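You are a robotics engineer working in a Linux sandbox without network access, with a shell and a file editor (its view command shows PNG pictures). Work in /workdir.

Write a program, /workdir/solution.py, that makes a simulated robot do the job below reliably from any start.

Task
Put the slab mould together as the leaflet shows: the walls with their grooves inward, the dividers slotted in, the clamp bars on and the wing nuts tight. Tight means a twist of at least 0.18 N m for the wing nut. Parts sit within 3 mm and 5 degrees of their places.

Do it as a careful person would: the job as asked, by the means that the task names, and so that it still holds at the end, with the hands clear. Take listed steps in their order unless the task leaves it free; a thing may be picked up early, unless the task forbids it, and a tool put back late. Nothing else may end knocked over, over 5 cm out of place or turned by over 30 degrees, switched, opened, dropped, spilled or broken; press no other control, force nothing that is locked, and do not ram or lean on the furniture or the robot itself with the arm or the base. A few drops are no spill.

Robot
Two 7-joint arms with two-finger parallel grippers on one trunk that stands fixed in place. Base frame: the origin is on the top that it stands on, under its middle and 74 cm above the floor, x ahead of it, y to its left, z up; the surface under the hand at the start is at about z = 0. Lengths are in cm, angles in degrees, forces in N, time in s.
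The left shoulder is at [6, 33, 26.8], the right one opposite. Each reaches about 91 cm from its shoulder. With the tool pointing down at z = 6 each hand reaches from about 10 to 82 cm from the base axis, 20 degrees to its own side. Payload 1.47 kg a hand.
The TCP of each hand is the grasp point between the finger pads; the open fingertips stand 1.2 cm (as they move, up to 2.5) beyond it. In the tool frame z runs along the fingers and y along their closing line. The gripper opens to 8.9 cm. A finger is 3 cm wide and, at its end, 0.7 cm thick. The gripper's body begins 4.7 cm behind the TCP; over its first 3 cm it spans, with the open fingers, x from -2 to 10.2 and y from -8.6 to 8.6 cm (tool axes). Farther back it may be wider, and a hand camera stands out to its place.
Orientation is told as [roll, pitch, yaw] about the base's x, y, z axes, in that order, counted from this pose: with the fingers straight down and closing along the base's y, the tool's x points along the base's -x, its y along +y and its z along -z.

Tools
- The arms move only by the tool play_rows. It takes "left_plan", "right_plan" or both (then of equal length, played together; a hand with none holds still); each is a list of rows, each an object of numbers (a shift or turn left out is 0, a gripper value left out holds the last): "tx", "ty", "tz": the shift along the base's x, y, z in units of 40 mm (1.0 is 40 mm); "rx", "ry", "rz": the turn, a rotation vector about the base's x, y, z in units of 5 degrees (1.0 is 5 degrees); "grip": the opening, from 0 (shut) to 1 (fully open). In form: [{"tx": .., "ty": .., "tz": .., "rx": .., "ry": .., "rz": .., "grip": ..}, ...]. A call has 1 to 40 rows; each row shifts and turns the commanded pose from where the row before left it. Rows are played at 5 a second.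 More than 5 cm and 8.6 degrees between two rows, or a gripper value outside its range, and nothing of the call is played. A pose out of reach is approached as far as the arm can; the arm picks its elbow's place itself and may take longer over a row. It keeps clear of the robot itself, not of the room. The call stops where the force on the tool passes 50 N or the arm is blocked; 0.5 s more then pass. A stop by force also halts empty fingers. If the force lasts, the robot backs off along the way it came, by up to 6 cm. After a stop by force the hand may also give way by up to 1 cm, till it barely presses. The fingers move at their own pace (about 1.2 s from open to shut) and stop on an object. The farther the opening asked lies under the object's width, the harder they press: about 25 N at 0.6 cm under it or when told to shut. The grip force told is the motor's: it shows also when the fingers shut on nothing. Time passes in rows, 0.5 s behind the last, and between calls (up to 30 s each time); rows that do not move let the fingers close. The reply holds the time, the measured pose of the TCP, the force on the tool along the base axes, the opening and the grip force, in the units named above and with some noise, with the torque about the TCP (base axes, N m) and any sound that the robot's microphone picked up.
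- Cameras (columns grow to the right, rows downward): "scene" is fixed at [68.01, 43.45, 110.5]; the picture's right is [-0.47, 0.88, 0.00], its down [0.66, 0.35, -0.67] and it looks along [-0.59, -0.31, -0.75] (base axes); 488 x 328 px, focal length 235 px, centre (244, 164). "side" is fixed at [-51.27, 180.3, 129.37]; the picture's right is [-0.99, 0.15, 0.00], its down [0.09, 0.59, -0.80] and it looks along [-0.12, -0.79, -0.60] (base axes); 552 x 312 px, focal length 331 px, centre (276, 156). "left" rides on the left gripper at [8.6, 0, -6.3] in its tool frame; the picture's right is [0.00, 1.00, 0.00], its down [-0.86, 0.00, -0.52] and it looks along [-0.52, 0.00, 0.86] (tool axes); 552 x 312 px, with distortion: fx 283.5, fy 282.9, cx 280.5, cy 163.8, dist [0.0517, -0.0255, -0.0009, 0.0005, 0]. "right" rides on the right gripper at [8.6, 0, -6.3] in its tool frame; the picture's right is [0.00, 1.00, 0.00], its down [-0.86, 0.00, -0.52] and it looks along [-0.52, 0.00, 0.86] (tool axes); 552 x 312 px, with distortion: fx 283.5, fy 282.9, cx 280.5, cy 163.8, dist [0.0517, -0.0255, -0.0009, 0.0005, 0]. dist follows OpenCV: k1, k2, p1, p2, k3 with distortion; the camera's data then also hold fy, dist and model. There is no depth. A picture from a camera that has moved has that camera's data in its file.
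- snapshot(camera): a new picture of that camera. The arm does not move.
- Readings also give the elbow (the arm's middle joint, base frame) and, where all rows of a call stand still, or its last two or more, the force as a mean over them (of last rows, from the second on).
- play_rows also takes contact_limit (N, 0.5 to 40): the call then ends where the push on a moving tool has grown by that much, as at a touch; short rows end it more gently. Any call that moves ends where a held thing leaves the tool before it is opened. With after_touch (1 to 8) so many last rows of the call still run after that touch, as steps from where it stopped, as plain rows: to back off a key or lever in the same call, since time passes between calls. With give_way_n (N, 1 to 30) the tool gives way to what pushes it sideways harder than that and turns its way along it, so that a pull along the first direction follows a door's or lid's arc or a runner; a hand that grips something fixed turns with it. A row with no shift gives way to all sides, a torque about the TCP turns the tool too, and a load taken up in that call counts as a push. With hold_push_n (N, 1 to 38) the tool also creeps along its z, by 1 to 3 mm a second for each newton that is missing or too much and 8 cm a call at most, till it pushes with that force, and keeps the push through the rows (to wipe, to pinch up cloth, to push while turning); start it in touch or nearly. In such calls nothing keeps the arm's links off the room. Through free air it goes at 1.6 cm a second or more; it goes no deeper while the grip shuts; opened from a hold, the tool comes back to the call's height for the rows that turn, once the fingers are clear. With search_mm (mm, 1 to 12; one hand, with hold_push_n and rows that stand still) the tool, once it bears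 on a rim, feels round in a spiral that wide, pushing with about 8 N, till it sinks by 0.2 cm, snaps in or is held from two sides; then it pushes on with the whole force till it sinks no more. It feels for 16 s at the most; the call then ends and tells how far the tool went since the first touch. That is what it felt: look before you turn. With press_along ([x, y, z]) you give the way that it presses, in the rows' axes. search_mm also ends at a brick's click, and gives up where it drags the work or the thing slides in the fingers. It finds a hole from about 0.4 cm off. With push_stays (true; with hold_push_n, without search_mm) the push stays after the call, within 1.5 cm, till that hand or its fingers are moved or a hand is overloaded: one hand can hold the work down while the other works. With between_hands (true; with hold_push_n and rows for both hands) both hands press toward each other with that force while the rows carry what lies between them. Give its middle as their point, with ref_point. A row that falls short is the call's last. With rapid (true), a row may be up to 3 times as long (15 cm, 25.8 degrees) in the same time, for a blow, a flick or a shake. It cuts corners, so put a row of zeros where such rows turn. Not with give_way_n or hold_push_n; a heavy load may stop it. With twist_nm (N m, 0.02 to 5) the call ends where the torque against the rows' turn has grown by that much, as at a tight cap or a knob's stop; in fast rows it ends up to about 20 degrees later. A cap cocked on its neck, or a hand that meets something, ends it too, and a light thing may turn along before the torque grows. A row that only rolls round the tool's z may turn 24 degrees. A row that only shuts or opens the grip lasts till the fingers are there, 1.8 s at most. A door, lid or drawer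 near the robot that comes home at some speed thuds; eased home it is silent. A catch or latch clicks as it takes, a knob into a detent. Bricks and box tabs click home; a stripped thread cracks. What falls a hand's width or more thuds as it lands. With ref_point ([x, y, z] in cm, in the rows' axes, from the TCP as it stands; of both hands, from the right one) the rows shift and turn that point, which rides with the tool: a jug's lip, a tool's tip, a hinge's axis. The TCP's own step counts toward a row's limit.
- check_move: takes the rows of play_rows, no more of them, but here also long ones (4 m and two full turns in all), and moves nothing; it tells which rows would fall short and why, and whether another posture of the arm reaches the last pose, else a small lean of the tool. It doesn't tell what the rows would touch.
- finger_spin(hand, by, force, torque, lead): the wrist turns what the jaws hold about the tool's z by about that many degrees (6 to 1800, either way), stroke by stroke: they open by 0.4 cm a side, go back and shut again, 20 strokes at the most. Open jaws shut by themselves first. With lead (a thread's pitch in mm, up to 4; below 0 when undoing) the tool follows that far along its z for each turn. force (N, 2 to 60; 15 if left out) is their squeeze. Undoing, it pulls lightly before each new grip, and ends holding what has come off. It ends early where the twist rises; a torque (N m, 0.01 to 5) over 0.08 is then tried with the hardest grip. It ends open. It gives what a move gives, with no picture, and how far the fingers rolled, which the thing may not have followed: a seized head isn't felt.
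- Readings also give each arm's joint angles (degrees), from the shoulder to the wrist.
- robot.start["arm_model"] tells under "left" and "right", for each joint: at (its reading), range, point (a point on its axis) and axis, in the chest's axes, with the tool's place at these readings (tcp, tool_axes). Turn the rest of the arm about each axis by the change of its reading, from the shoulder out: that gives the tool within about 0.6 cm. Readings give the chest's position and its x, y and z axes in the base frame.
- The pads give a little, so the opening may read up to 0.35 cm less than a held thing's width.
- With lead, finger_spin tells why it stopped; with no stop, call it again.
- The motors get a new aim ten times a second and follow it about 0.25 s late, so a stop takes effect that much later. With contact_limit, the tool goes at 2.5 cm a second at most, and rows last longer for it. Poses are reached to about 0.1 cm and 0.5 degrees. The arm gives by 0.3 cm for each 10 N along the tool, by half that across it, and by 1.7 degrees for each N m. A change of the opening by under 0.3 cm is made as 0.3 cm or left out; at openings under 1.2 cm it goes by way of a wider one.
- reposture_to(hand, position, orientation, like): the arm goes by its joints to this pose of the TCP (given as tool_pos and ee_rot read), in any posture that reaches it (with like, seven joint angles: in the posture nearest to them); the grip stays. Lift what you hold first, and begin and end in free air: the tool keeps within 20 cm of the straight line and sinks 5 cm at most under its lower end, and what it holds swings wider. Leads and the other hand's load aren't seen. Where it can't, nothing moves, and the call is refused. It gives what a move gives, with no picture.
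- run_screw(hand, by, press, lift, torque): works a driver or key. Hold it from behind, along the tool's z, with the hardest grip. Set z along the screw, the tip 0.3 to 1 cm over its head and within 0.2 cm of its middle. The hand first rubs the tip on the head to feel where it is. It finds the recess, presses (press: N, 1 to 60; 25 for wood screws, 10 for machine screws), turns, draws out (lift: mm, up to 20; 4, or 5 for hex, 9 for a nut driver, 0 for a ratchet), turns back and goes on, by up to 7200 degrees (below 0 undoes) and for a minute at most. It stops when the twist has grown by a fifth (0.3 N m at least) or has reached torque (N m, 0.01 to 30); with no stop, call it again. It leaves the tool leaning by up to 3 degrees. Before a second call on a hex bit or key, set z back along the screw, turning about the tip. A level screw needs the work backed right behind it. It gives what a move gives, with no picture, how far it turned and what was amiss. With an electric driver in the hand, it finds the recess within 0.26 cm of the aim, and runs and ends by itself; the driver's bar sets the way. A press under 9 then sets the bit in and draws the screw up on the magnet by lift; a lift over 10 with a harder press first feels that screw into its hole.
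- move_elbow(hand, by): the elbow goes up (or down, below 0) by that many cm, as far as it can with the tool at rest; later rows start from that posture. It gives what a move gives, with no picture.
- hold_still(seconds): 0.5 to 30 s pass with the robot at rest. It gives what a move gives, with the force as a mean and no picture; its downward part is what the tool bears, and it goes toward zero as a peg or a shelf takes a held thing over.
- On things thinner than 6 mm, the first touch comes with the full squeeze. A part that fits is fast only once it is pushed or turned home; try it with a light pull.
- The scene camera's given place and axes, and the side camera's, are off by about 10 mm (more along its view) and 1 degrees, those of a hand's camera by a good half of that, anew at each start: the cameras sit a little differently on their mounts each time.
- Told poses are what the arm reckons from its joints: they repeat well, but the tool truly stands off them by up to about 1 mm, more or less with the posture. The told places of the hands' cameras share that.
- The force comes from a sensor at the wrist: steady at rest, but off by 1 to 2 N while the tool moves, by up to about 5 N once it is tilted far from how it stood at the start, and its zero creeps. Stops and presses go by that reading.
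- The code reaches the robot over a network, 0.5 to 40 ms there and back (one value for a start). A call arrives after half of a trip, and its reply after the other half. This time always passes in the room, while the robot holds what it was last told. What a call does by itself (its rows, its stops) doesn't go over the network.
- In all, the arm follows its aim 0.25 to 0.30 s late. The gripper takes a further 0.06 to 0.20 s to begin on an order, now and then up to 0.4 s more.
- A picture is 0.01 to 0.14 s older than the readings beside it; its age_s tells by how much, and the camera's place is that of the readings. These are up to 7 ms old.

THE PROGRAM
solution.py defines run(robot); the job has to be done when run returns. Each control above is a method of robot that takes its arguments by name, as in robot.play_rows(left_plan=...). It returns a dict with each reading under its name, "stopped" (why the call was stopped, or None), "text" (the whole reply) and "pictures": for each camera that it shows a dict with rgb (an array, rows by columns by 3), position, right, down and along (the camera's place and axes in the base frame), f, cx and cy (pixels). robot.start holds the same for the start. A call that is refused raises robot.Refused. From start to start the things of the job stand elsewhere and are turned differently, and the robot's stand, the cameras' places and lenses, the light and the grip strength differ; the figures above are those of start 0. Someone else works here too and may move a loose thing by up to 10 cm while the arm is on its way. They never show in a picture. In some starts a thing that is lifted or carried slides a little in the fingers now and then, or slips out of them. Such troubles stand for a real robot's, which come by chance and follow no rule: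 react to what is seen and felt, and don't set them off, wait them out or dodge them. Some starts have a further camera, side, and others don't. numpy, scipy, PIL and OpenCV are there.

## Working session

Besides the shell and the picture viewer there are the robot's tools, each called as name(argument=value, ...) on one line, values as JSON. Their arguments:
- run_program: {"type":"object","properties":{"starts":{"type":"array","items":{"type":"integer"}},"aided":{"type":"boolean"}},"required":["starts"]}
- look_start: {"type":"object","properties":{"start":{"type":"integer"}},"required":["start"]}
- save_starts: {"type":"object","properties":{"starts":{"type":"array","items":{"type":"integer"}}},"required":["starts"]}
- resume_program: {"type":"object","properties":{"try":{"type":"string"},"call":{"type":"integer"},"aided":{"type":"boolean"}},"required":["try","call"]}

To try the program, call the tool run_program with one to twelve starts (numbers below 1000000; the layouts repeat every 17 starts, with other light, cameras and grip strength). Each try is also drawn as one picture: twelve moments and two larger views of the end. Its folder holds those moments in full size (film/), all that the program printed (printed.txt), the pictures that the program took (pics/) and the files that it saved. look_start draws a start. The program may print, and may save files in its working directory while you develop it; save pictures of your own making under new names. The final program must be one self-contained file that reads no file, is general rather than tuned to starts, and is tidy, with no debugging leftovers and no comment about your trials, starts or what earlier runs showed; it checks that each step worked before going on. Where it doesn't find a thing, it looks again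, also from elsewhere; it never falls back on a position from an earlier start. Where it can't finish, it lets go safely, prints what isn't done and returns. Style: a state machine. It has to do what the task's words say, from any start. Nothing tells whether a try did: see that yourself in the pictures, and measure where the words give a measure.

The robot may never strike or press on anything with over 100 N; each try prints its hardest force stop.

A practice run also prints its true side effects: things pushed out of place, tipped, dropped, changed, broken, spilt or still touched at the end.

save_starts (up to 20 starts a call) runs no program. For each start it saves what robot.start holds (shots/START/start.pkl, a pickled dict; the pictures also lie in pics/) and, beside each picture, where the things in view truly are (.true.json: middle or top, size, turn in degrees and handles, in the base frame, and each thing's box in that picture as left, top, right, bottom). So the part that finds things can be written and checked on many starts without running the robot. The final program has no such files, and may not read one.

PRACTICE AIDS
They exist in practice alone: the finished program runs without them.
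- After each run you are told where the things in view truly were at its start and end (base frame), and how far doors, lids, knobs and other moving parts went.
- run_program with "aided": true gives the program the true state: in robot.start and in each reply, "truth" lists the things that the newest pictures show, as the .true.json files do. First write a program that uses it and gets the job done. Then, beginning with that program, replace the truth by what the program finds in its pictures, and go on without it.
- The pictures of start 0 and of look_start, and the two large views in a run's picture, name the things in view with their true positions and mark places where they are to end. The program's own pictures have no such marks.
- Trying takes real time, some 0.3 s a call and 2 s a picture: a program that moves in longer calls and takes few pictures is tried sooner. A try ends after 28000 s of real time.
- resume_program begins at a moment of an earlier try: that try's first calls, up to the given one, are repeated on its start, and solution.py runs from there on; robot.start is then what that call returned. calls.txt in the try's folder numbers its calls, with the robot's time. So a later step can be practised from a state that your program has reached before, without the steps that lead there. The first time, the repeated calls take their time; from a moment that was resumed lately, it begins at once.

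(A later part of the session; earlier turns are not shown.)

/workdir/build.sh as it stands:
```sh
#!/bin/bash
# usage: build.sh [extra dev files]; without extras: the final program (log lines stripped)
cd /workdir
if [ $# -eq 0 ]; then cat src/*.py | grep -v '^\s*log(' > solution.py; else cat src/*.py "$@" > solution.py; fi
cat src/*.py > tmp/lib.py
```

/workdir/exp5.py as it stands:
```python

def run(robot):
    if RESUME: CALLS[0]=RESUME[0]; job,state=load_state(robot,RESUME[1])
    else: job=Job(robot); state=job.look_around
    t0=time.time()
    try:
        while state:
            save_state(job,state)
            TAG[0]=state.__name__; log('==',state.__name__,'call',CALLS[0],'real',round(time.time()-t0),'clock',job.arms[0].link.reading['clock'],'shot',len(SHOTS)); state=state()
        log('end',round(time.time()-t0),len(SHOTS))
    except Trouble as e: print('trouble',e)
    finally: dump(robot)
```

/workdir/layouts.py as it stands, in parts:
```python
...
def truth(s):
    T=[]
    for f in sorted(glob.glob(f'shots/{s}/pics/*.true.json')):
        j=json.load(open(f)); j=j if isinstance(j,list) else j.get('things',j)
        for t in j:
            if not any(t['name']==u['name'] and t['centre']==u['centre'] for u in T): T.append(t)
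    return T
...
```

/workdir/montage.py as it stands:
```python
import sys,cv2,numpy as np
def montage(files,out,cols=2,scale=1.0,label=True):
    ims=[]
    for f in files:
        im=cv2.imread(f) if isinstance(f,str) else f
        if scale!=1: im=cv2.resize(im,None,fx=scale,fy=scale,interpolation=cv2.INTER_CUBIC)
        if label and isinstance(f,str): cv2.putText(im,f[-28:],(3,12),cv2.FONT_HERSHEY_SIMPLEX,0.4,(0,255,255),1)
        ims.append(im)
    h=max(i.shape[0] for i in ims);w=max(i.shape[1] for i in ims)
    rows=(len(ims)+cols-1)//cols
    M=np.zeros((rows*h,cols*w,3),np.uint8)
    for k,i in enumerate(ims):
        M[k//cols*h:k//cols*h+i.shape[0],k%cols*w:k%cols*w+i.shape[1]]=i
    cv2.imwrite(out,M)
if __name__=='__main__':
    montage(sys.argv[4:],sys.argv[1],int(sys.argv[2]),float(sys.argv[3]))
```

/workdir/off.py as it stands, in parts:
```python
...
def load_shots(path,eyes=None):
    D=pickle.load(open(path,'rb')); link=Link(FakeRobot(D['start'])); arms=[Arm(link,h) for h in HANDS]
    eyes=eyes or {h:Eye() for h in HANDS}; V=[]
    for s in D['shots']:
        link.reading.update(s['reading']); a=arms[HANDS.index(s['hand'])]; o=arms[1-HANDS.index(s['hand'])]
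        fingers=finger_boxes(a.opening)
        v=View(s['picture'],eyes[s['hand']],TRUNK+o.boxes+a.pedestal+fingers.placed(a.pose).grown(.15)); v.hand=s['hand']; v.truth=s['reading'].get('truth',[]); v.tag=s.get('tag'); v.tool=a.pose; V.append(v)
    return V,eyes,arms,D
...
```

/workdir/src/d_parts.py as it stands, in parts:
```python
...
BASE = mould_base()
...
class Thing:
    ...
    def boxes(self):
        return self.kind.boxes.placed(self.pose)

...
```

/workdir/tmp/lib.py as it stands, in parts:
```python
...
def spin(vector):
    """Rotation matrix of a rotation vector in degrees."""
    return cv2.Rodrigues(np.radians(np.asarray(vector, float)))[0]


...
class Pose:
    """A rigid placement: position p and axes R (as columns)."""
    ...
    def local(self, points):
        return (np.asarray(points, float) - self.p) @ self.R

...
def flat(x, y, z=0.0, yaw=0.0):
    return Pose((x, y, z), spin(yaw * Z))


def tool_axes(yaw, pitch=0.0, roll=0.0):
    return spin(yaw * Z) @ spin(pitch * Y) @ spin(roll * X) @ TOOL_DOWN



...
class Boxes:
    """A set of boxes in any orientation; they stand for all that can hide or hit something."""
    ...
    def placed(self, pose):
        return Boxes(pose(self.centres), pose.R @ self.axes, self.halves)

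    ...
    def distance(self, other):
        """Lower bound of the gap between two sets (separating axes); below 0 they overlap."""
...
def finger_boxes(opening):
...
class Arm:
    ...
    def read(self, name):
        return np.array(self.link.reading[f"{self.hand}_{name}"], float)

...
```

View /workdir/start0/pics/000_scene.png

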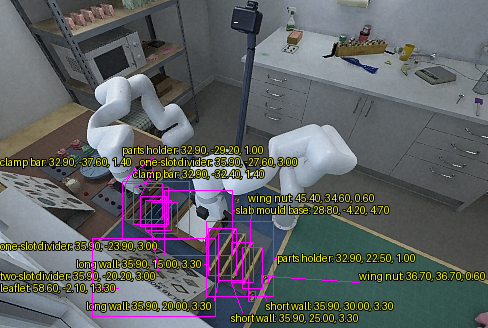

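```bash
cd /workdir; cat ba.py; ./build.sh devlog.py exp5.py; time python ba.py runs/012_start1/shots.pkl runs/012_start13/shots.pkl runs/013_start0/shots.pkl 2>&1 | tail -80
```

```text
exec(open('t4.py').read().split("if __name__=='__main__':\n  for p in sys.argv[1:]:\n    V,eyes,arms,D=load_shots(p); T=all_truth(V)\n    base,leaf=calib(V,eyes); P")[0])
import scipy.sparse as sp, scipy.sparse.linalg as sl
rows=[]; names={}; prior={}
def col(k,s): 
    if k not in names: names[k]=len(names); prior[k]=s
    return names[k]
I=[];J=[];A=[];B=[];Wt=[]; n=0; meta=[]
for r,p in enumerate(sys.argv[1:]):
    V,eyes,arms,D=load_shots(p); V=[v for v in V if v.tag in('look_around','calibrate','survey','nuts')]
    base,leaf=calib(V,eyes); P=parts(V,base,leaf); E=list(eyes.values())
    base.pose=base.pose.at_height(0); P=[t for t in P if abs(t.pose.p[2]-.8)<.13]
    for t in P: t.pose=flat(*t.pose.p[:2],.8,t.pose.yaw)
    G=[Group([t],RESTING) for t in [base]+P]; fit(V,G,eyes=E,reaches=(5,)+FINE)
    for i,v in enumerate(V):
        c=v.colours()
        for k,t in enumerate([base]+P):
            m=Match(v,c,t,joined(o.boxes for o in P+[base] if o is not t).grown(.15),2)
            ok=m.strength>5
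            if not ok.any(): continue
            o=t.outline; idx=m.index[ok]; N=ok.sum(); ii=n+np.arange(N); n+=N
            def add(cols,vals): I.append(ii); J.append(np.broadcast_to(cols,N)); A.append(vals)
            R=m.rates(t.pose.p,t.pose.R)[ok]
            for d in (0,1,5): add(col(('thing',r,k,d),3),R[:,d])
            Rv=-m.rates(v.pose.p,v.pose.R)[ok]; Rt=-m.rates(v.tool(-15*Z),v.pose.R)[ok]
            for d in range(6): add(col(('eye',r,v.hand,d),1),Rv[:,d]); add(col(('view',r,i,d),.04 if d<3 else .06),Rt[:,d])
            out=(m.pull[ok]*(o.outward[idx]@t.pose.R.T)).sum(1)
            at=(o.points[idx]*o.outward[idx]).sum(1); ax=np.abs(o.outward[idx][:,0])
            nm=t.kind.name
            keys=[(nm,'out','x' if a>.99 else 'y' if a<.01 else 'o',round(float(b),2) if a>.99 or a<.01 else 0,round(float(z),2)) for a,b,z in zip(ax,at,o.points[idx][:,2])]
            add(np.array([col(k_,.2) for k_ in keys]),out)
            add(np.array([col((nm,'z',round(float(z),2)),.2 if t is base else .02) for z in o.points[idx][:,2]]),m.pull[ok][:,2])
            add(np.array([col(('pxbias',nm,round(float(z),2)),.3) for z in o.points[idx][:,2]]),np.ones(N))
            B.append(m.offset[ok]); Wt.append(np.clip((m.strength[ok]-2)/8,0,1))
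M=sp.csr_matrix((np.concatenate(A),(np.concatenate(I),np.concatenate(J))),shape=(n,len(names))); b=np.concatenate(B); w=np.concatenate(Wt)/.6**2
pr=np.array([prior[k] for k in names]); x=np.zeros(len(names))
for s in (1,.6,.4,.3,.25,.25,.25):
    t=w/(1+((b-M@x)/s)**2); Nn=(M.T@sp.diags(t)@M).toarray()+np.diag(pr**-2.); x=np.linalg.solve(Nn,M.T@(t*b))
sd=np.sqrt(np.diag(np.linalg.inv(Nn))); print('mad',np.median(abs(b-M@x)))
for k in sorted((k for k in names if k[0] not in('thing','eye','view')),key=str): print(k,'%.3f +- %.3f'%(x[names[k]],sd[names[k]]))
for d in range(6): print('view sd',d,np.std([x[names[k]] for k in names if k[0]=='view' and k[3]==d and sd[names[k]]<(.03 if d<3 else .05)]))
print([(k[1:],round(x[names[k]],2)) for k in names if k[0]=='eye'])
calib [0.37, 0.96] [ 60.19  -35.284  -0.   ] 137.52416836039578 [array([ 0.167,  0.114,  0.769,  0.063, -0.331, -0.001]), array([ 0.405, -0.012,  0.599,  0.244,  0.138,  0.55 ])]
calib [0.33, 0.87] [30.036 27.881  0.011] 89.09701884824788 [array([ 0.315, -0.511,  0.059,  0.336, -0.377, -0.305]), array([ 0.124,  0.182, -1.792, -0.036, -0.072, -0.573])]
calib [0.27, 0.97] [28.778 -4.214 -0.024] 179.2016866426044 [array([ 0.092,  0.221, -0.266,  0.21 , -0.01 ,  0.076]), array([-0.015,  0.158,  0.452, -0.609,  0.265,  0.582])]
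mad 0.08119557709750624
('base', 'out', 'x', -10.88, 2.8) -0.005 +- 0.004
('base', 'out', 'x', 11.75, 2.8) -0.009 +- 0.004
('base', 'out', 'x', 12.16, 2.0) -0.000 +- 0.004
('base', 'out', 'x', 7.47, 2.8) -0.008 +- 0.004
('base', 'out', 'x', 8.35, 2.6) -0.011 +- 0.003
('base', 'out', 'y', -7.82, 2.8) -0.007 +- 0.004
('base', 'out', 'y', -9.46, 2.8) -0.007 +- 0.004
('base', 'out', 'y', 10.23, 2.8) -0.007 +- 0.004
('base', 'out', 'y', 12.36, 2.0) 0.003 +- 0.004
('base', 'out', 'y', 8.14, 2.6) -0.007 +- 0.003
('base', 'out', 'y', 9.78, 2.8) -0.008 +- 0.004
('base', 'z', 2.0) -0.001 +- 0.009
('base', 'z', 2.6) 0.002 +- 0.009
('base', 'z', 2.8) -0.009 +- 0.009
('clamp bar', 'out', 'o', 0, 1.2) -0.027 +- 0.047
('clamp bar', 'out', 'x', 12.2, 1.2) 0.000 +- 0.007
('clamp bar', 'out', 'y', 1.1, 1.2) -0.004 +- 0.004
('clamp bar', 'z', 1.2) -0.003 +- 0.009
('long wall', 'out', 'x', -3.13, 5.0) 0.001 +- 0.005
('long wall', 'out', 'x', -9.66, 5.0) 0.000 +- 0.006
('long wall', 'out', 'x', 10.8, 5.0) -0.017 +- 0.003
('long wall', 'out', 'x', 2.61, 5.0) -0.000 +- 0.005
('long wall', 'out', 'x', 8.34, 5.0) -0.005 +- 0.006
('long wall', 'out', 'y', 0.2, 5.0) -0.010 +- 0.002
('long wall', 'out', 'y', 0.6, 5.0) -0.013 +- 0.002
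('long wall', 'z', 5.0) 0.009 +- 0.009
('one-slot divider', 'out', 'x', 8.54, 4.4) -0.035 +- 0.010
('one-slot divider', 'out', 'y', 0.2, 4.4) -0.039 +- 0.002
('one-slot divider', 'z', 4.4) -0.017 +- 0.009
('pxbias', 'base', 2.0) -0.087 +- 0.019
('pxbias', 'base', 2.6) 0.029 +- 0.027
('pxbias', 'base', 2.8) -0.080 +- 0.023
('pxbias', 'clamp bar', 1.2) -0.136 +- 0.029
('pxbias', 'long wall', 5.0) -0.026 +- 0.013
('pxbias', 'one-slot divider', 4.4) 0.324 +- 0.020
('pxbias', 'short wall', 5.0) -0.032 +- 0.019
('pxbias', 'two-slot divider', 4.4) 0.266 +- 0.023
('short wall', 'out', 'x', -0.26, 5.0) 0.004 +- 0.007
('short wall', 'out', 'x', 8.54, 5.0) -0.003 +- 0.004
('short wall', 'out', 'y', 0.2, 5.0) -0.004 +- 0.007
('short wall', 'out', 'y', 0.6, 5.0) -0.011 +- 0.002
('short wall', 'z', 5.0) 0.013 +- 0.009
('two-slot divider', 'out', 'x', -3.13, 4.4) -0.104 +- 0.008
('two-slot divider', 'out', 'x', 2.61, 4.4) -0.118 +- 0.007
('two-slot divider', 'out', 'x', 8.74, 4.4) -0.119 +- 0.009
('two-slot divider', 'out', 'y', 0.2, 4.4) -0.029 +- 0.002
('two-slot divider', 'z', 4.4) -0.022 +- 0.009
view sd 0 0.016425751255422612
view sd 1 0.020349714704032438
view sd 2 0.02136913820841628
view sd 3 0.04744859428401986
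view sd 4 0.04338025656818002
view sd 5 0.04042849794531402
[((0, 'left', 0), np.float64(0.01)), ((0, 'left', 1), np.float64(-0.01)), ((0, 'left', 2), np.float64(0.01)), ((0, 'left', 3), np.float64(-0.03)), ((0, 'left', 4), np.float64(0.01)), ((0, 'left', 5), np.float64(-0.0)), ((0, 'right', 0), np.float64(-0.04)), ((0, 'right', 1), np.float64(0.0)), ((0, 'right', 2), np.float64(-0.0)), ((0, 'right', 3), np.float64(0.01)), ((0, 'right', 4), np.float64(0.08)), ((0, 'right', 5), np.float64(-0.05)), ((1, 'left', 0), np.float64(-0.0)), ((1, 'left', 1), np.float64(-0.01)), ((1, 'left', 2), np.float64(0.02)), ((1, 'left', 3), np.float64(-0.05)), ((1, 'left', 4), np.float64(-0.01)), ((1, 'left', 5), np.float64(-0.02)), ((1, 'right', 0), np.float64(-0.01)), ((1, 'right', 1), np.float64(-0.08)), ((1, 'right', 2), np.float64(-0.01)), ((1, 'right', 3), np.float64(-0.13)), ((1, 'right', 4), np.float64(0.01)), ((1, 'right', 5), np.float64(-0.05)), ((2, 'left', 0), np.float64(0.01)), ((2, 'left', 1), np.float64(0.01)), ((2, 'left', 2), np.float64(0.01)), ((2, 'left', 3), np.float64(0.02)), ((2, 'left', 4), np.float64(0.0)), ((2, 'left', 5), np.float64(-0.05)), ((2, 'right', 0), np.float64(-0.02)), ((2, 'right', 1), np.float64(-0.01)), ((2, 'right', 2), np.float64(0.02)), ((2, 'right', 3), np.float64(0.01)), ((2, 'right', 4), np.float64(0.02)), ((2, 'right', 5), np.float64(0.01))]
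real	0m38.779s
user	0m44.912s
sys	0m1.021s
```

```bash
cd /workdir && ls runs; ls runs/014_start0 runs/014_start0/pics | head -80; cat runs/014_start0/out.txt | cut -c1-220 | head -120
```

```text
002_start0
003_start0
004_start0
005_start0
006_start0
007_start0
008_start0
009_start0
010_start1
010_start13
011_start1
011_start13
012_start1
012_start13
013_start0
014_start0
runs/014_start0:
calls.txt
film
film.png
out.txt
pics
printed.txt
shots.pkl
solution.py
states.pkl

runs/014_start0/pics:
000_left.json
000_left.png
000_right.json
000_right.png
000_scene.json
000_scene.png
000_side.json
000_side.png
004_left.json
004_left.png
007_left.json
007_left.png
009_left.json
009_left.png
012_left.json
012_left.png
014_left.json
014_left.png
020_right.json
020_right.png
023_right.json
023_right.png
025_right.json
025_right.png
028_right.json
028_right.png
030_right.json
030_right.png
041_left.json
041_left.png
045_left.json
045_left.png
047_left.json
047_left.png
050_left.json
050_left.png
054_left.json
054_left.png
056_left.json
056_left.png
063_left.json
063_left.png
077_right.json
077_right.png
081_right.json
081_right.png
083_right.json
083_right.png
086_right.json
086_right.png
089_right.json
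089_right.png
092_right.json
092_right.png
098_right.json
098_right.png
109_left.json
109_left.png
113_left.json
113_left.png
117_left.json
117_left.png
121_left.json
121_left.png
132_right.json
132_right.png
136_right.json
136_right.png
== look_around call 0 real 0 clock 0.0 shot 0
   reposture left [  61.3  -23.4  -22.1  112.9   -8.6   88.9 -139. ]
   reposture left [-22.8 -30.3  39.5 112.2  18.8  91.9 131.1]
   reposture right [  80.2  -31.5  -43.7  110.8  -21.2   92.7 -140.1]
   reposture right [-31.1 -26.6  37.  111.1  15.7  90.6 134.4]
== calibrate call 26 real 24 clock 34.9 shot 10
   reposture right [  9.  -27.4 -26.  114.6 -11.5  90.5  96.4]
   reposture right [-33.6 -32.9 -26.2 117.9 -13.9  92.2  33.9]
   TROUBLE no free way was found for the left hand
   reposture left [ 42.7 -78.7 -31.8 140.4 -37.1 119.8  78.1]
   reposture right [-56.8 -33.4  23.1 125.9  12.2  85.5  48.2]
   reposture right [-10.5 -38.9  31.2 126.6  19.1  88.1 102.2]
calibrate [0.9721009398357138, 0.24284253578732107] [28.776 -4.213 -0.079] -0.8127794629138319 [array([ 0.09 ,  0.191, -0.239,  0.189, -0.006,  0.082]), array([-0.035,  0.161,  0.472, -0.597,  0.299,  0.591])] [array([1.
== survey call 77 real 92 clock 138.7 shot 24
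   reposture right [ 35.9 -28.6 -33.7 119.9 -29.   94.4  69.3]
   reposture right [-29.4 -36.8 -32.3 124.8 -20.4  89.1  27.1]
   reposture left [ 13.4 -32.5  15.2 146.4   8.6  65.5  -7.6]
   reposture left [ 30.1 -31.9 -15.6 126.4  -8.2  84.3 -40.6]
   reposture left [-25.3 -32.3 -18.7 126.3 -10.   84.6  -7. ]
   reposture right [-59.6 -37.5  20.3 129.   12.3  86.7  28.8]
  found long wall 0.78 0.81 [35.93  19.954  0.707] -180.0
  found long wall 0.65 0.80 [35.913 14.982  0.715] -180.0
  found short wall 0.79 0.98 [35.931 29.961  0.706] 179.9
  found short wall 0.74 0.98 [35.923 24.97   0.707] -180.0
  found one-slot divider 0.59 0.97 [ 35.93  -27.68    0.712] 0.1
  found two-slot divider 0.58 0.96 [ 35.788 -20.282   0.703] 0.0
  found one-slot divider 0.57 1.00 [ 35.86  -23.977   0.713] 0.1
  found clamp bar 0.70 0.91 [ 32.944 -32.504   0.707] 0.1
  found clamp bar 0.58 0.95 [ 32.929 -37.69    0.705] 0.1
  eyes [array([ 0.104,  0.21 , -0.215,  0.228, -0.026,  0.101]), array([-0.033,  0.137,  0.48 , -0.626,  0.288,  0.601])] [0.97, 1.0, 1.0, 1.0, 1.0, 0.96, 0.97, 1.0, 1.0, 0.95]
== choose call 114 real 158 clock 225.3 shot 32
  choose long wall 0.48275957472202247 right [ 1.6   -0.     4.825] 0.0 [35.918 14.979  0.7  ] [0.  8.8 2. ] 0
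== pick_up call 114 real 159 clock 225.3 shot 32
  before pick q 1.00 n 235 [-0.027  0.033  0.044  0.    -0.     0.027] [0.009 0.002 0.011 0.    0.    0.023]
  gripped 1.19 (array([0.1, 0.1, 0.6]), array([ 0.05, -0.08,  0.03])) (array([ 0.051, -0.016,  0.037]), array([-0.181,  0.056, -0.305]))
  held free q 0.98 n 81 [ 0.119  0.084  0.05  -0.    -1.077  0.058] [0.009 0.005 0.017 0.    0.257 0.044]
  held tight q 0.78 [ 0.067  0.086  0.    -0.    -0.     0.095]
  lifted 1.19 (array([-0.2, -0.3, -0.5]), array([ 0.06, -0.02,  0.01]))
  held free q 0.96 n 80 [-0.008 -0.02   0.053 -0.    -0.846  0.013] [0.009 0.005 0.016 0.    0.268 0.047]
  held tight q 0.84 [-0.055 -0.017  0.    -0.    -0.     0.017]
== line_up call 127 real 182 clock 260.4 shot 35
  held free q 0.72 n 82 [ 0.062 -0.03   0.067 -0.    -0.583  0.028] [0.013 0.005 0.011 0.    0.335 0.049]
  held tight q 0.64 [ 0.018 -0.027  0.     0.    -0.     0.029]
  mould q 0.99 n 457 [-0.001  0.041  0.042  0.027 -0.054  0.032] [0.004 0.005 0.007 0.049 0.032 0.029]
   singles [('base', 0.99, 457, [-0.0, 0.0, 0.002])]
  line up 0 (array([ 0.004,  0.033, -8.537]), array([ 0.299, -0.06 , -0.231]))
  held free q 0.88 n 80 [ 0.06   0.032  0.045 -0.    -1.413  0.02 ] [0.01  0.005 0.016 0.    0.272 0.048]
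  held tight q 0.74 [-0.004  0.02   0.    -0.    -0.     0.156]
  mould q 0.99 n 102 [ 0.018 -0.046  0.043 -0.005  0.001 -0.02 ] [0.006 0.006 0.012 0.069 0.066 0.047]
   singles [('base', 1.0, 101, [-0.0, -0.0, -0.002])]
  line up 1 (array([ 0.011, -0.013, -0.016]), array([ 0.199, -0.06 , -0.208]))
  held free q 0.88 n 81 [ 0.105  0.012  0.028 -0.    -1.282 -0.075] [0.01  0.005 0.017 0.    0.28  0.047]
  held tight q 0.84 [ 0.05   0.002  0.    -0.    -0.     0.037]
  mould q 1.00 n 83 [-0.042  0.007  0.021  0.002 -0.006 -0.017] [0.007 0.006 0.013 0.07  0.068 0.06 ]
   singles [('base', 1.0, 83, [-0.0, -0.0, -0.004])]
  line up 2 (array([ 0.033,  0.016, -0.008]), array([-0.199,  0.048, -0.067]))
== seat call 162 real 230 clock 303.5 shot 38
   entered -0.5624092842313555
  peck [-0.011  0.046  1.319] [-0.021  0.023  0.019] 0.07 True F [0.299 0.104 1.5  ] [0.297 0.204 1.   ] T [ 0.027  0.19  -0.04 ] [ 0.   -0.01 -0.01]
== let_go call 166 real 240 clock 311.4 shot 38
  held free q 0.93 n 81 [ 0.036 -0.016  0.055 -0.    -1.075 -0.095] [0.01  0.005 0.013 0.    0.251 0.046]
  held tight q 0.79 [-0.019 -0.024  0.    -0.    -0.     0.014]
  outward (array([-0.4, -0.3,  0.6]), array([0.08, 0.09, 0.06])) (array([-0.036, -0.008, -0.008]), array([ 0.101,  0.042, -0.08 ]))
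  mould q 0.92 n 756 [ 0.021  0.01   0.033  0.059 -0.026 -0.109] [0.004 0.003 0.006 0.022 0.03  0.019]
   singles [('base', 0.9, 527, [-0.002, 0.001, 0.126]), ('long ', 0.96, 233, [-0.015, 0.004, -0.121])]
     long wall [ 0.035 -0.007  0.   ] -0.25
== choose call 173 real 246 clock 318.4 shot 40
  choose long wall 1.2851500868487176 left [-1.6    0.     4.825] 0.0 [35.928 19.974  0.697] [ 0.  -8.8  2. ] 0
== pick_up call 173 real 246 clock 318.4 shot 40
   reposture right [-25.6 -30.  -27.4 122.9 -13.2  84.6  -5.1]
   reposture left [-23.3 -30.9  29.  123.1  14.2  84.7   6.6]
  before pick q 1.00 n 242 [ 0.008  0.004  0.033 -0.    -0.    -0.017] [0.009 0.002 0.011 0.    0.    0.02 ]
  gripped 1.19 (array([ 0.1, -0.6,  0.5]), array([ 0.09, -0.02,  0.  ])) (array([ 0.025, -0.028, -0.123]), array([ 0.179,  0.244, -0.027]))
  held free q 0.91 n 92 [ 0.005 -0.012 -0.04  -0.     1.823 -0.221] [0.006 0.005 0.015 0.    0.306 0.049]
  held tight q 0.84 [ 0.017 -0.01   0.    -0.     0.    -0.212]
  lifted 1.19 (array([ 0.1, -0.6, -0.9]), array([ 0.1 , -0.01,  0.01]))
  held free q 0.91 n 92 [-0.009 -0.005 -0.015 -0.     1.125 -0.06 ] [0.005 0.005 0.02  0.    0.333 0.049]
  held tight q 0.88 [-0.001 -0.008  0.    -0.     0.    -0.094]
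== line_up call 193 real 270 clock 357.9 shot 43
  held free q 0.71 n 95 [ 0.062 -0.047  0.068 -0.    -1.252 -0.07 ] [0.008 0.006 0.015 0.    0.498 0.054]
  held tight q 0.70 [ 0.061 -0.047  0.    -0.     0.    -0.043]
  mould q 1.00 n 364 [-0.002 -0.019  0.033  0.039  0.006 -0.054] [0.005 0.005 0.008 0.057 0.04  0.036]
   singles [('base', 1.0, 224, [-0.002, 0.004, 0.028]), ('long ', 1.0, 139, [-0.022, 0.006, 0.055])]
  line up 0 (array([-0.035,  0.005, -8.506]), array([-0.1  ,  0.044, -0.093]))
  held free q 0.90 n 96 [-0.015  0.025 -0.26  -0.     3.206 -0.019] [0.006 0.005 0.017 0.    0.32  0.047]
  held tight q 0.77 [-0.069  0.021 -0.    -0.    -0.    -0.07 ]
  mould q 0.92 n 106 [-0.038  0.006  0.042 -0.002  0.     0.099] [0.008 0.009 0.016 0.067 0.068 0.055]
   singles [('base', 0.95, 106, [0.0, 0.001, 0.005]), ('long ', 0.0, 0, [0.0, 0.0, 0.0])]
  line up 1 (array([ 0.022, -0.023,  0.044]), array([-0.   , -0.056,  0.182]))
  held free q 0.88 n 96 [ 0.041 -0.027 -0.271 -0.     3.165  0.038] [0.006 0.005 0.017 0.    0.331 0.048]
  held tight q 0.77 [-0.016 -0.032 -0.    -0.    -0.    -0.018]
  mould q 0.97 n 107 [-0.013 -0.025  0.039  0.003  0.004 -0.002] [0.008 0.009 0.016 0.067 0.068 0.058]
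   singles [('base', 0.97, 107, [0.0, -0.0, -0.002]), ('long ', 0.0, 0, [0.0, 0.0, 0.0])]
  line up 2 (array([ 0.024,  0.004, -0.01 ]), array([-0.   , -0.056, -0.004]))
== seat call 216 real 300 clock 390.7 shot 46
   blocked -0.2404608176637577
  peck [-0.009 -0.034  1.298] [-0.039 -0.037  0.568] -0.1 True F [ 0.301 -0.096 -0.1  ] [0.2   0.003 0.3  ] T [-0.02  0.03 -0.02] [-0.02  0.02 -0.01]
   entered -0.34046081766375824
  peck [ 0.09  -0.02   0.781] [ 0.048 -0.036  0.283] -0.1 True F [-0.194 -0.503  0.7  ] [-0.101  0.099  2.2  ] T [-0.03 -0.03 -0.06] [ 0.003 -0.21   0.01 ]
   blocked -0.35046081766375803
  peck [-0.021  0.038  0.561] [-0.068  0.045  0.585] 0.0 True F [ 0.318 -1.396 -0.2  ] [ 0.131 -2.399  0.7  ] T [-0.02  0.03 -0.12] [-0.139 -0.102 -0.24 ]
   entered -0.3804608176637583
  peck [-0.011 -0.018  0.813] [-0.003 -0.051  0.236] -0.1 True F [0.099 0.101 1.   ] [0.196 0.303 0.8  ] T [-0.01 -0.03 -0.03] [-0.01 -0.02 -0.02]
== let_go call 247 real 340 clock 431.9 shot 46
  held free q 0.90 n 94 [ 0.036  0.037 -0.3   -0.     2.552  0.106] [0.005 0.005 0.011 0.    0.315 0.047]
  held tight q 0.74 [-0.044  0.033 -0.     0.    -0.     0.057]
  outward (array([ 0. , -0.1,  0.5]), array([ 0.14, -0.13,  0.01])) (array([ 0.047,  0.051, -0.23 ]), array([-0.298,  0.246,  0.04 ]))
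  mould q 0.93 n 700 [0.012 0.011 0.052 0.025 0.031 0.12 ] [0.005 0.003 0.006 0.026 0.034 0.018]
   singles [('base', 0.85, 323, [-0.002, 0.004, -0.147]), ('long ', 1.0, 133, [-0.012, -0.005, -0.093]), ('long ', 1.0, 238, [0.0, 0.005, 0.11])]
     long wall [ 0.057 -0.018  0.   ] -0.17
     long wall [0.026 0.    0.   ] 0.26
== choose call 254 real 347 clock 439.7 shot 48
  choose short wall 0.916418189462283 right [ 1.5   -0.     4.825] 0.0 [35.922 24.977  0.701] [9. 0. 2.] 0
== pick_up call 254 real 348 clock 439.7 shot 48
   reposture left [-15.4 -23.2 -27.  118.4 -10.3  83.2 -17.2]
   reposture right [ 12.5  25.9  46.6  71.8 -18.8  89.9 -90.4]
  before pick q 1.00 n 185 [-0.033  0.043  0.024  0.    -0.     0.087] [0.005 0.003 0.01  0.    0.    0.03 ]
  gripped 1.19 (array([-0.6,  0. ,  1.2]), array([ 0.04, -0.09,  0.04])) (array([ 0.016, -0.005, -0.022]), array([-0.236, -0.205, -0.04 ]))
  held free q 1.00 n 60 [0.045 0.069 0.208 0.    0.79  0.007] [0.01  0.006 0.064 0.    0.734 0.072]
  held tight q 0.87 [ 0.024  0.057  0.     0.    -0.     0.145]
```

```bash
cd /workdir && cat > t8.py <<'E'
exec(open('off.py').read())
V,eyes,arms,D=load_shots('runs/014_start0/shots.pkl')
for i,v in enumerate(V[32:],32):
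    for t in v.truth:
        if 'wall' in t['name'] and np.linalg.norm(np.array(t['centre'])-v.tool.p)<5: print(i,v.tag,v.hand,v.tool.local(t['centre']),{k:x for k,x in t.items() if k not in('name',)})
E
python t8.py; tail -22 runs/014_start0/calls.txt | cut -c1-200; tail -12 runs/014_start0/out.txt | cut -c1-400; cat runs/014_start0/printed.txt
```

```text
33 pick_up right [-1.606  0.024  2.233] {'centre': [35.9, 15.0, 3.3], 'size': [21.6, 1.2, 5.0], 'yaw': -180.0, 'tilt': 0, 'foot_top_z': [0.8, 5.8]}
34 pick_up right [-1.61   0.022  2.21 ] {'centre': [35.9, 14.9, 10.3], 'size': [21.6, 1.2, 5.0], 'yaw': 180.0, 'tilt': 0, 'foot_top_z': [7.8, 12.8]}
35 line_up right [-1.631 -0.028  2.27 ] {'centre': [28.9, 4.6, 14.3], 'size': [21.6, 1.2, 5.0], 'yaw': 179.0, 'tilt': 0, 'foot_top_z': [11.8, 16.9]}
36 line_up right [-1.621 -0.047  2.25 ] {'centre': [28.9, 4.6, 5.8], 'size': [21.6, 1.2, 5.0], 'yaw': 179.0, 'tilt': 0, 'foot_top_z': [3.3, 8.3]}
37 line_up right [-1.627 -0.036  2.223] {'centre': [28.9, 4.6, 5.8], 'size': [21.6, 1.2, 5.0], 'yaw': 179.0, 'tilt': 0, 'foot_top_z': [3.3, 8.3]}
38 let_go right [-1.577 -0.026  2.233] {'centre': [28.9, 4.6, 4.5], 'size': [21.6, 1.2, 5.0], 'yaw': 179.0, 'tilt': 0, 'foot_top_z': [2.0, 7.0]}
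41 pick_up left [-1.602 -0.008  2.372] {'centre': [35.9, 20.0, 3.3], 'size': [21.6, 1.2, 5.0], 'yaw': 180.0, 'tilt': 0, 'foot_top_z': [0.8, 5.8]}
42 pick_up left [-1.554  0.002  2.317] {'centre': [35.9, 20.0, 10.2], 'size': [21.6, 1.2, 5.0], 'yaw': 180.0, 'tilt': 0, 'foot_top_z': [7.6, 12.7]}
43 line_up left [-1.688  0.038  2.384] {'centre': [28.7, -12.9, 14.3], 'size': [21.6, 1.2, 5.0], 'yaw': 0.0, 'tilt': 0, 'foot_top_z': [11.8, 16.8]}
44 line_up left [-1.604  0.034  2.642] {'centre': [28.6, -12.9, 5.5], 'size': [21.6, 1.2, 5.0], 'yaw': -1.0, 'tilt': 1, 'foot_top_z': [2.7, 8.2]}
45 line_up left [-1.604  0.048  2.692] {'centre': [28.6, -12.9, 5.5], 'size': [21.6, 1.2, 5.0], 'yaw': 0.0, 'tilt': 1, 'foot_top_z': [2.8, 8.3]}
46 let_go left [-1.59   0.007  2.62 ] {'centre': [28.6, -13.0, 4.5], 'size': [21.6, 1.2, 5.0], 'yaw': 0.0, 'tilt': 0, 'foot_top_z': [2.0, 7.0]}
49 pick_up right [-1.474 -0.05   2.267] {'centre': [35.9, 24.9, 3.3], 'size': [17.1, 1.2, 5.0], 'yaw': -180.0, 'tilt': 0, 'foot_top_z': [0.8, 5.8]}
50 pick_up right [-1.496  0.008  2.313] {'centre': [35.9, 24.9, 10.2], 'size': [17.1, 1.2, 5.0], 'yaw': -180.0, 'tilt': 0, 'foot_top_z': [7.7, 12.8]}
256 448.5 s play_rows
257 452.1 s play_rows
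258 453.5 s reposture_to
259 456.3 s play_rows
260 458.5 s play_rows
261 462.2 s play_rows
262 465.8 s play_rows
263 470.0 s play_rows
264 471.6 s reposture_to
265 475.8 s play_rows
266 477.2 s play_rows
267 477.2 s snapshot
268 478.4 s play_rows
269 480.8 s play_rows
270 482.7 s play_rows
271 483.9 s play_rows
272 483.9 s snapshot
273 485.5 s play_rows
274 486.7 s play_rows
275 487.9 s play_rows
276 487.9 s snapshot
277 490.3 s play_rows
  before pick q 1.00 n 185 [-0.033  0.043  0.024  0.    -0.     0.087] [0.005 0.003 0.01  0.    0.    0.03 ]
  gripped 1.19 (array([-0.6,  0. ,  1.2]), array([ 0.04, -0.09,  0.04])) (array([ 0.016, -0.005, -0.022]), array([-0.236, -0.205, -0.04 ]))
  held free q 1.00 n 60 [0.045 0.069 0.208 0.    0.79  0.007] [0.01  0.006 0.064 0.    0.734 0.072]
  held tight q 0.87 [ 0.024  0.057  0.     0.    -0.     0.145]
  lifted 1.19 (array([-0.6, -0.5,  0.3]), array([ 0.09, -0.07,  0.01]))
  held free q 1.00 n 60 [ 0.013  0.02   0.197 -0.     1.372 -0.079] [0.01  0.007 0.067 0.    0.784 0.076]
  held tight q 0.97 [ 0.009  0.014  0.     0.    -0.    -0.017]
== line_up call 276 real 380 clock 487.9 shot 51
   TROUBLE the right hand did not arrive: stopped in row 9 (right hand): the held thing left the tool; the commanded pose is now the measured one
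     from [  57.2   40.5    9.7   76.8   -7.3   63.4 -112.2] goal [37.857 -2.86  16.703] [ 43.336  -1.716   0.    129.571   0.196  51.987 -45.758]
     at right [35.63 14.97 16.73] [  0.4   0.1 -32.4] [ 53.3  20.8   5.7 100.2  -2.3  58.7 -87.8] F [-0.9 -0.1  1. ] T [ 0.02 -0.13  0.01] w 0.0 20.2
       [14.68, -20.4, 52.3] | right joints allow a turn about the tool's z of: [300.0, -90.0] | chest position: [0.01, 0.0, 26.81] | chest axes: [[1.0, 0.0, 0.0], [0.0, 1.0, 0.0], [0.0, 0.0, 1.0]] | heard: thud | stopped in row 9 (right hand): the held thing left the tool; the commanded pose is now the measured one
trouble the right hand did not arrive: stopped in row 9 (right hand): the held thing left the tool; the commanded pose is now the measured one
```

```bash
cd /workdir && cat layouts.py | head -60; python - <<'E'
import json,glob
for f in sorted(glob.glob('shots/0/pics/*scene.true.json')):
    T=json.load(open(f)); T=T if isinstance(T,list) else T.get('things',T)
    for t in T: print(t)
E
```

```text
import json,glob,pickle,numpy as np,cv2
def truth(s):
    T=[]
    for f in sorted(glob.glob(f'shots/{s}/pics/*.true.json')):
        j=json.load(open(f)); j=j if isinstance(j,list) else j.get('things',j)
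        for t in j:
            if not any(t['name']==u['name'] and t['centre']==u['centre'] for u in T): T.append(t)
    return T
if __name__=='__main__':
    ims=[]
    for s in range(17):
        T=truth(s); st=pickle.load(open(f'shots/{s}/start.pkl','rb'))
        im=np.full((400,600,3),255,np.uint8); k=3.6
        px=lambda p:(int(300-p[1]*k),int(360-p[0]*k))
        for h in('left','right'):
            sh=np.array(st['arm_model'][h]['point'][0])+st['chest position']; cv2.circle(im,px(sh),int(6*k),(200,200,200),-1); cv2.circle(im,px(sh),int(70*k),(200,200,200),1)
            cv2.drawMarker(im,px(st[h+'_tool_pos']),(0,0,0),cv2.MARKER_CROSS,8)
        cv2.circle(im,px((0,0)),int(4*k),(90,90,90),-1)
        for t in T:
            a=np.radians(t['yaw']); R=np.array([[np.cos(a),-np.sin(a)],[np.sin(a),np.cos(a)]]); z=t['size']
            P=np.array([[1,1],[1,-1],[-1,-1],[-1,1]])*np.array(z[:2])/2@R.T+t['centre'][:2]
            col={'wing nut':(0,0,255),'leaflet':(0,160,0),'clamp bar':(0,60,160),'parts holder':(150,150,150)}.get(t['name'],(200,0,0) if 'divider' in t['name'] else (0,150,200))
            cv2.polylines(im,[np.array([px(p) for p in P])],True,col,2 if t['name']=='wing nut' else 1)
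        cv2.putText(im,f"{s} nuts {sum(t['name']=='wing nut' for t in T)}",(5,25),0,0.8,(0,0,0),2); ims.append(im)
    from montage import montage
    montage(ims[:9],'tmp/m1.png',3); montage(ims[9:],'tmp/m2.png',3)
    print(truth(0)[0]); print(sorted({t['name'] for s in range(17) for t in truth(s)}))
    for s in range(17):
        st=pickle.load(open(f'shots/{s}/start.pkl','rb')); print(s,st['chest position'],st['arm_model']['left']['point'][0],st['left_tool_pos'],st['left_ee_rot'],st['right_tool_pos'],st['right_ee_rot'],list(st['pictures']))
{'name': 'slab mould base', 'centre': [28.8, -4.2, 4.7], 'size': [24.4, 24.8, 9.4], 'yaw': 179.0, 'tilt': 0, 'foot_top_z': [0.0, 9.4], 'box': [164, 190, 232, 255]}
{'name': 'long wall', 'centre': [35.9, 20.0, 3.3], 'size': [21.6, 1.2, 5.0], 'yaw': -180.0, 'tilt': 0, 'foot_top_z': [0.8, 5.8], 'box': [218, 233, 245, 280]}
{'name': 'short wall', 'centre': [35.9, 30.0, 3.3], 'size': [17.1, 1.2, 5.0], 'yaw': -180.0, 'tilt': 0, 'foot_top_z': [0.8, 5.8], 'box': [242, 247, 262, 288]}
{'name': 'one-slot divider', 'centre': [35.9, -23.9, 3.0], 'size': [17.1, 0.4, 4.4], 'yaw': -180.0, 'tilt': 0, 'foot_top_z': [0.8, 5.2], 'box': [145, 200, 171, 230]}
{'name': 'clamp bar', 'centre': [32.9, -32.4, 1.4], 'size': [24.4, 2.2, 1.2], 'yaw': -180.0, 'tilt': 0, 'foot_top_z': [0.8, 2.0], 'box': [133, 187, 168, 224]}
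{'name': 'long wall', 'centre': [35.9, 15.0, 3.3], 'size': [21.6, 1.2, 5.0], 'yaw': -180.0, 'tilt': 0, 'foot_top_z': [0.8, 5.8], 'box': [208, 228, 236, 275]}
{'name': 'short wall', 'centre': [35.9, 25.0, 3.3], 'size': [17.1, 1.2, 5.0], 'yaw': -180.0, 'tilt': 0, 'foot_top_z': [0.8, 5.8], 'box': [231, 242, 253, 282]}
{'name': 'one-slot divider', 'centre': [35.9, -27.6, 3.0], 'size': [17.1, 0.4, 4.4], 'yaw': -180.0, 'tilt': 0, 'foot_top_z': [0.8, 5.2], 'box': [140, 196, 166, 226]}
{'name': 'clamp bar', 'centre': [32.9, -37.6, 1.4], 'size': [24.4, 2.2, 1.2], 'yaw': -180.0, 'tilt': 0, 'foot_top_z': [0.8, 2.0], 'box': [125, 183, 162, 219]}
{'name': 'two-slot divider', 'centre': [35.9, -20.2, 3.0], 'size': [17.5, 0.4, 4.4], 'yaw': -180.0, 'tilt': 0, 'foot_top_z': [0.8, 5.2], 'box': [151, 202, 177, 233]}
{'name': 'wing nut', 'centre': [45.4, 34.6, 0.6], 'size': [3.5, 1.7, 2.1], 'yaw': 52.0, 'tilt': 115, 'foot_top_z': [-0.6, 1.8], 'box': [248, 291, 255, 301]}
{'name': 'wing nut', 'centre': [44.7, 7.8, 0.6], 'size': [3.5, 1.7, 2.1], 'yaw': -144.0, 'tilt': 115, 'foot_top_z': [-0.6, 1.8]}
{'name': 'wing nut', 'centre': [36.7, 36.7, 0.6], 'size': [3.5, 1.7, 2.1], 'yaw': 69.0, 'tilt': 115, 'foot_top_z': [-0.6, 1.8], 'box': [261, 275, 268, 283]}
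{'name': 'parts holder', 'centre': [32.9, -29.2, 1.0], 'size': [21.5, 28.0, 2.0], 'yaw': -90.0, 'tilt': 0, 'foot_top_z': [0.0, 2.0], 'box': [122, 181, 189, 239]}
{'name': 'leaflet', 'centre': [58.6, -2.1, 13.3], 'size': [42.0, 19.3, 26.5], 'yaw': -90.0, 'tilt': 0, 'foot_top_z': [0.0, 26.5], 'box': [92, 238, 215, 316]}
{'name': 'parts holder', 'centre': [32.9, 22.5, 1.0], 'size': [20.0, 28.0, 2.0], 'yaw': -90.0, 'tilt': 0, 'foot_top_z': [0.0, 2.0], 'box': [206, 221, 273, 296]}
```

```bash
cd /workdir && python layouts.py >/dev/null; cat > t9.py <<'E'
exec(open('off.py').read())
from layouts import truth
for s in range(17):
    T=truth(s); obs={}
    for i,t in enumerate(T):
        if t['name']=='parts holder': obs['holder%d'%i]=Boxes((0,0,.4),np.eye(3),(t['size'][0]/2,t['size'][1]/2,.4)).placed(flat(*t['centre'][:2],0,t['yaw']))
        if t['name']=='slab mould base': obs['base']=BASE.boxes.placed(flat(*t['centre'][:2],0,t['yaw']))
    N=[t for t in T if t['name']=='wing nut']; out=[]
    for t in N:
        f=finger_boxes(4.4).placed(Pose(np.r_[t['centre'][:2],t['centre'][2]-.4+2.4],tool_axes(t['yaw']+90)))
        o=dict(obs); o.update({'nut%d'%i:Boxes(u['centre'],spin(u['yaw']*Z),(1.77,1.1,.6)) for i,u in enumerate(N) if u is not t})
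        k=min(o,key=lambda k:f.distance(o[k])) if t['centre'][2]<1.2 else 'on'
        out.append('%s z%.1f t%d %s %.1f'%(np.round(t['centre'][:2]).astype(int).tolist(),t['centre'][2],t['tilt'],k[:4],f.distance(o[k]) if k!='on' else 0))
    print(s,' | '.join(out))
E
python t9.py
```

```text
0 [45, 35] z0.6 t115 hold 0.0 | [45, 8] z0.6 t115 base 0.1 | [37, 37] z0.6 t115 hold 0.6
1 [43, -50] z0.6 t102 base 7.8 | [27, -38] z0.6 t115 hold 8.2 | [42, 2] z0.6 t115 hold 2.1
2 [44, 36] z0.6 t115 hold 0.5
3 [55, 31] z0.6 t115 hold 3.7
4 
5 [39, 26] z0.6 t102 hold 1.8
6 [32, 35] z0.6 t115 hold 0.0
7 [41, 4] z0.9 t133 hold 0.0
8 [32, 27] z0.6 t115 hold 3.1
9 [7, 18] z0.6 t102 nut1 9.3 | [23, 25] z0.6 t115 nut0 9.2
10 [12, 21] z0.6 t102 nut2 1.5 | [29, 27] z0.6 t115 hold 1.0 | [9, 14] z0.6 t115 nut0 1.7 | [21, 26] z0.6 t115 hold 1.5
11 
12 [10, 15] z0.6 t102 nut3 2.5 | [24, 27] z0.6 t115 nut0 11.6 | [10, -4] z0.6 t115 nut3 6.1 | [9, 9] z0.6 t115 nut0 3.1
13 [19, 67] z0.6 t102 nut2 2.9 | [21, 44] z1.4 t103 on 0.0 | [23, 61] z1.4 t103 on 0.0 | [3, 45] z0.6 t115 base 9.9
14 [39, 49] z0.6 t115 hold 3.4
15 [43, 39] z0.6 t115 hold 3.6
16 
```

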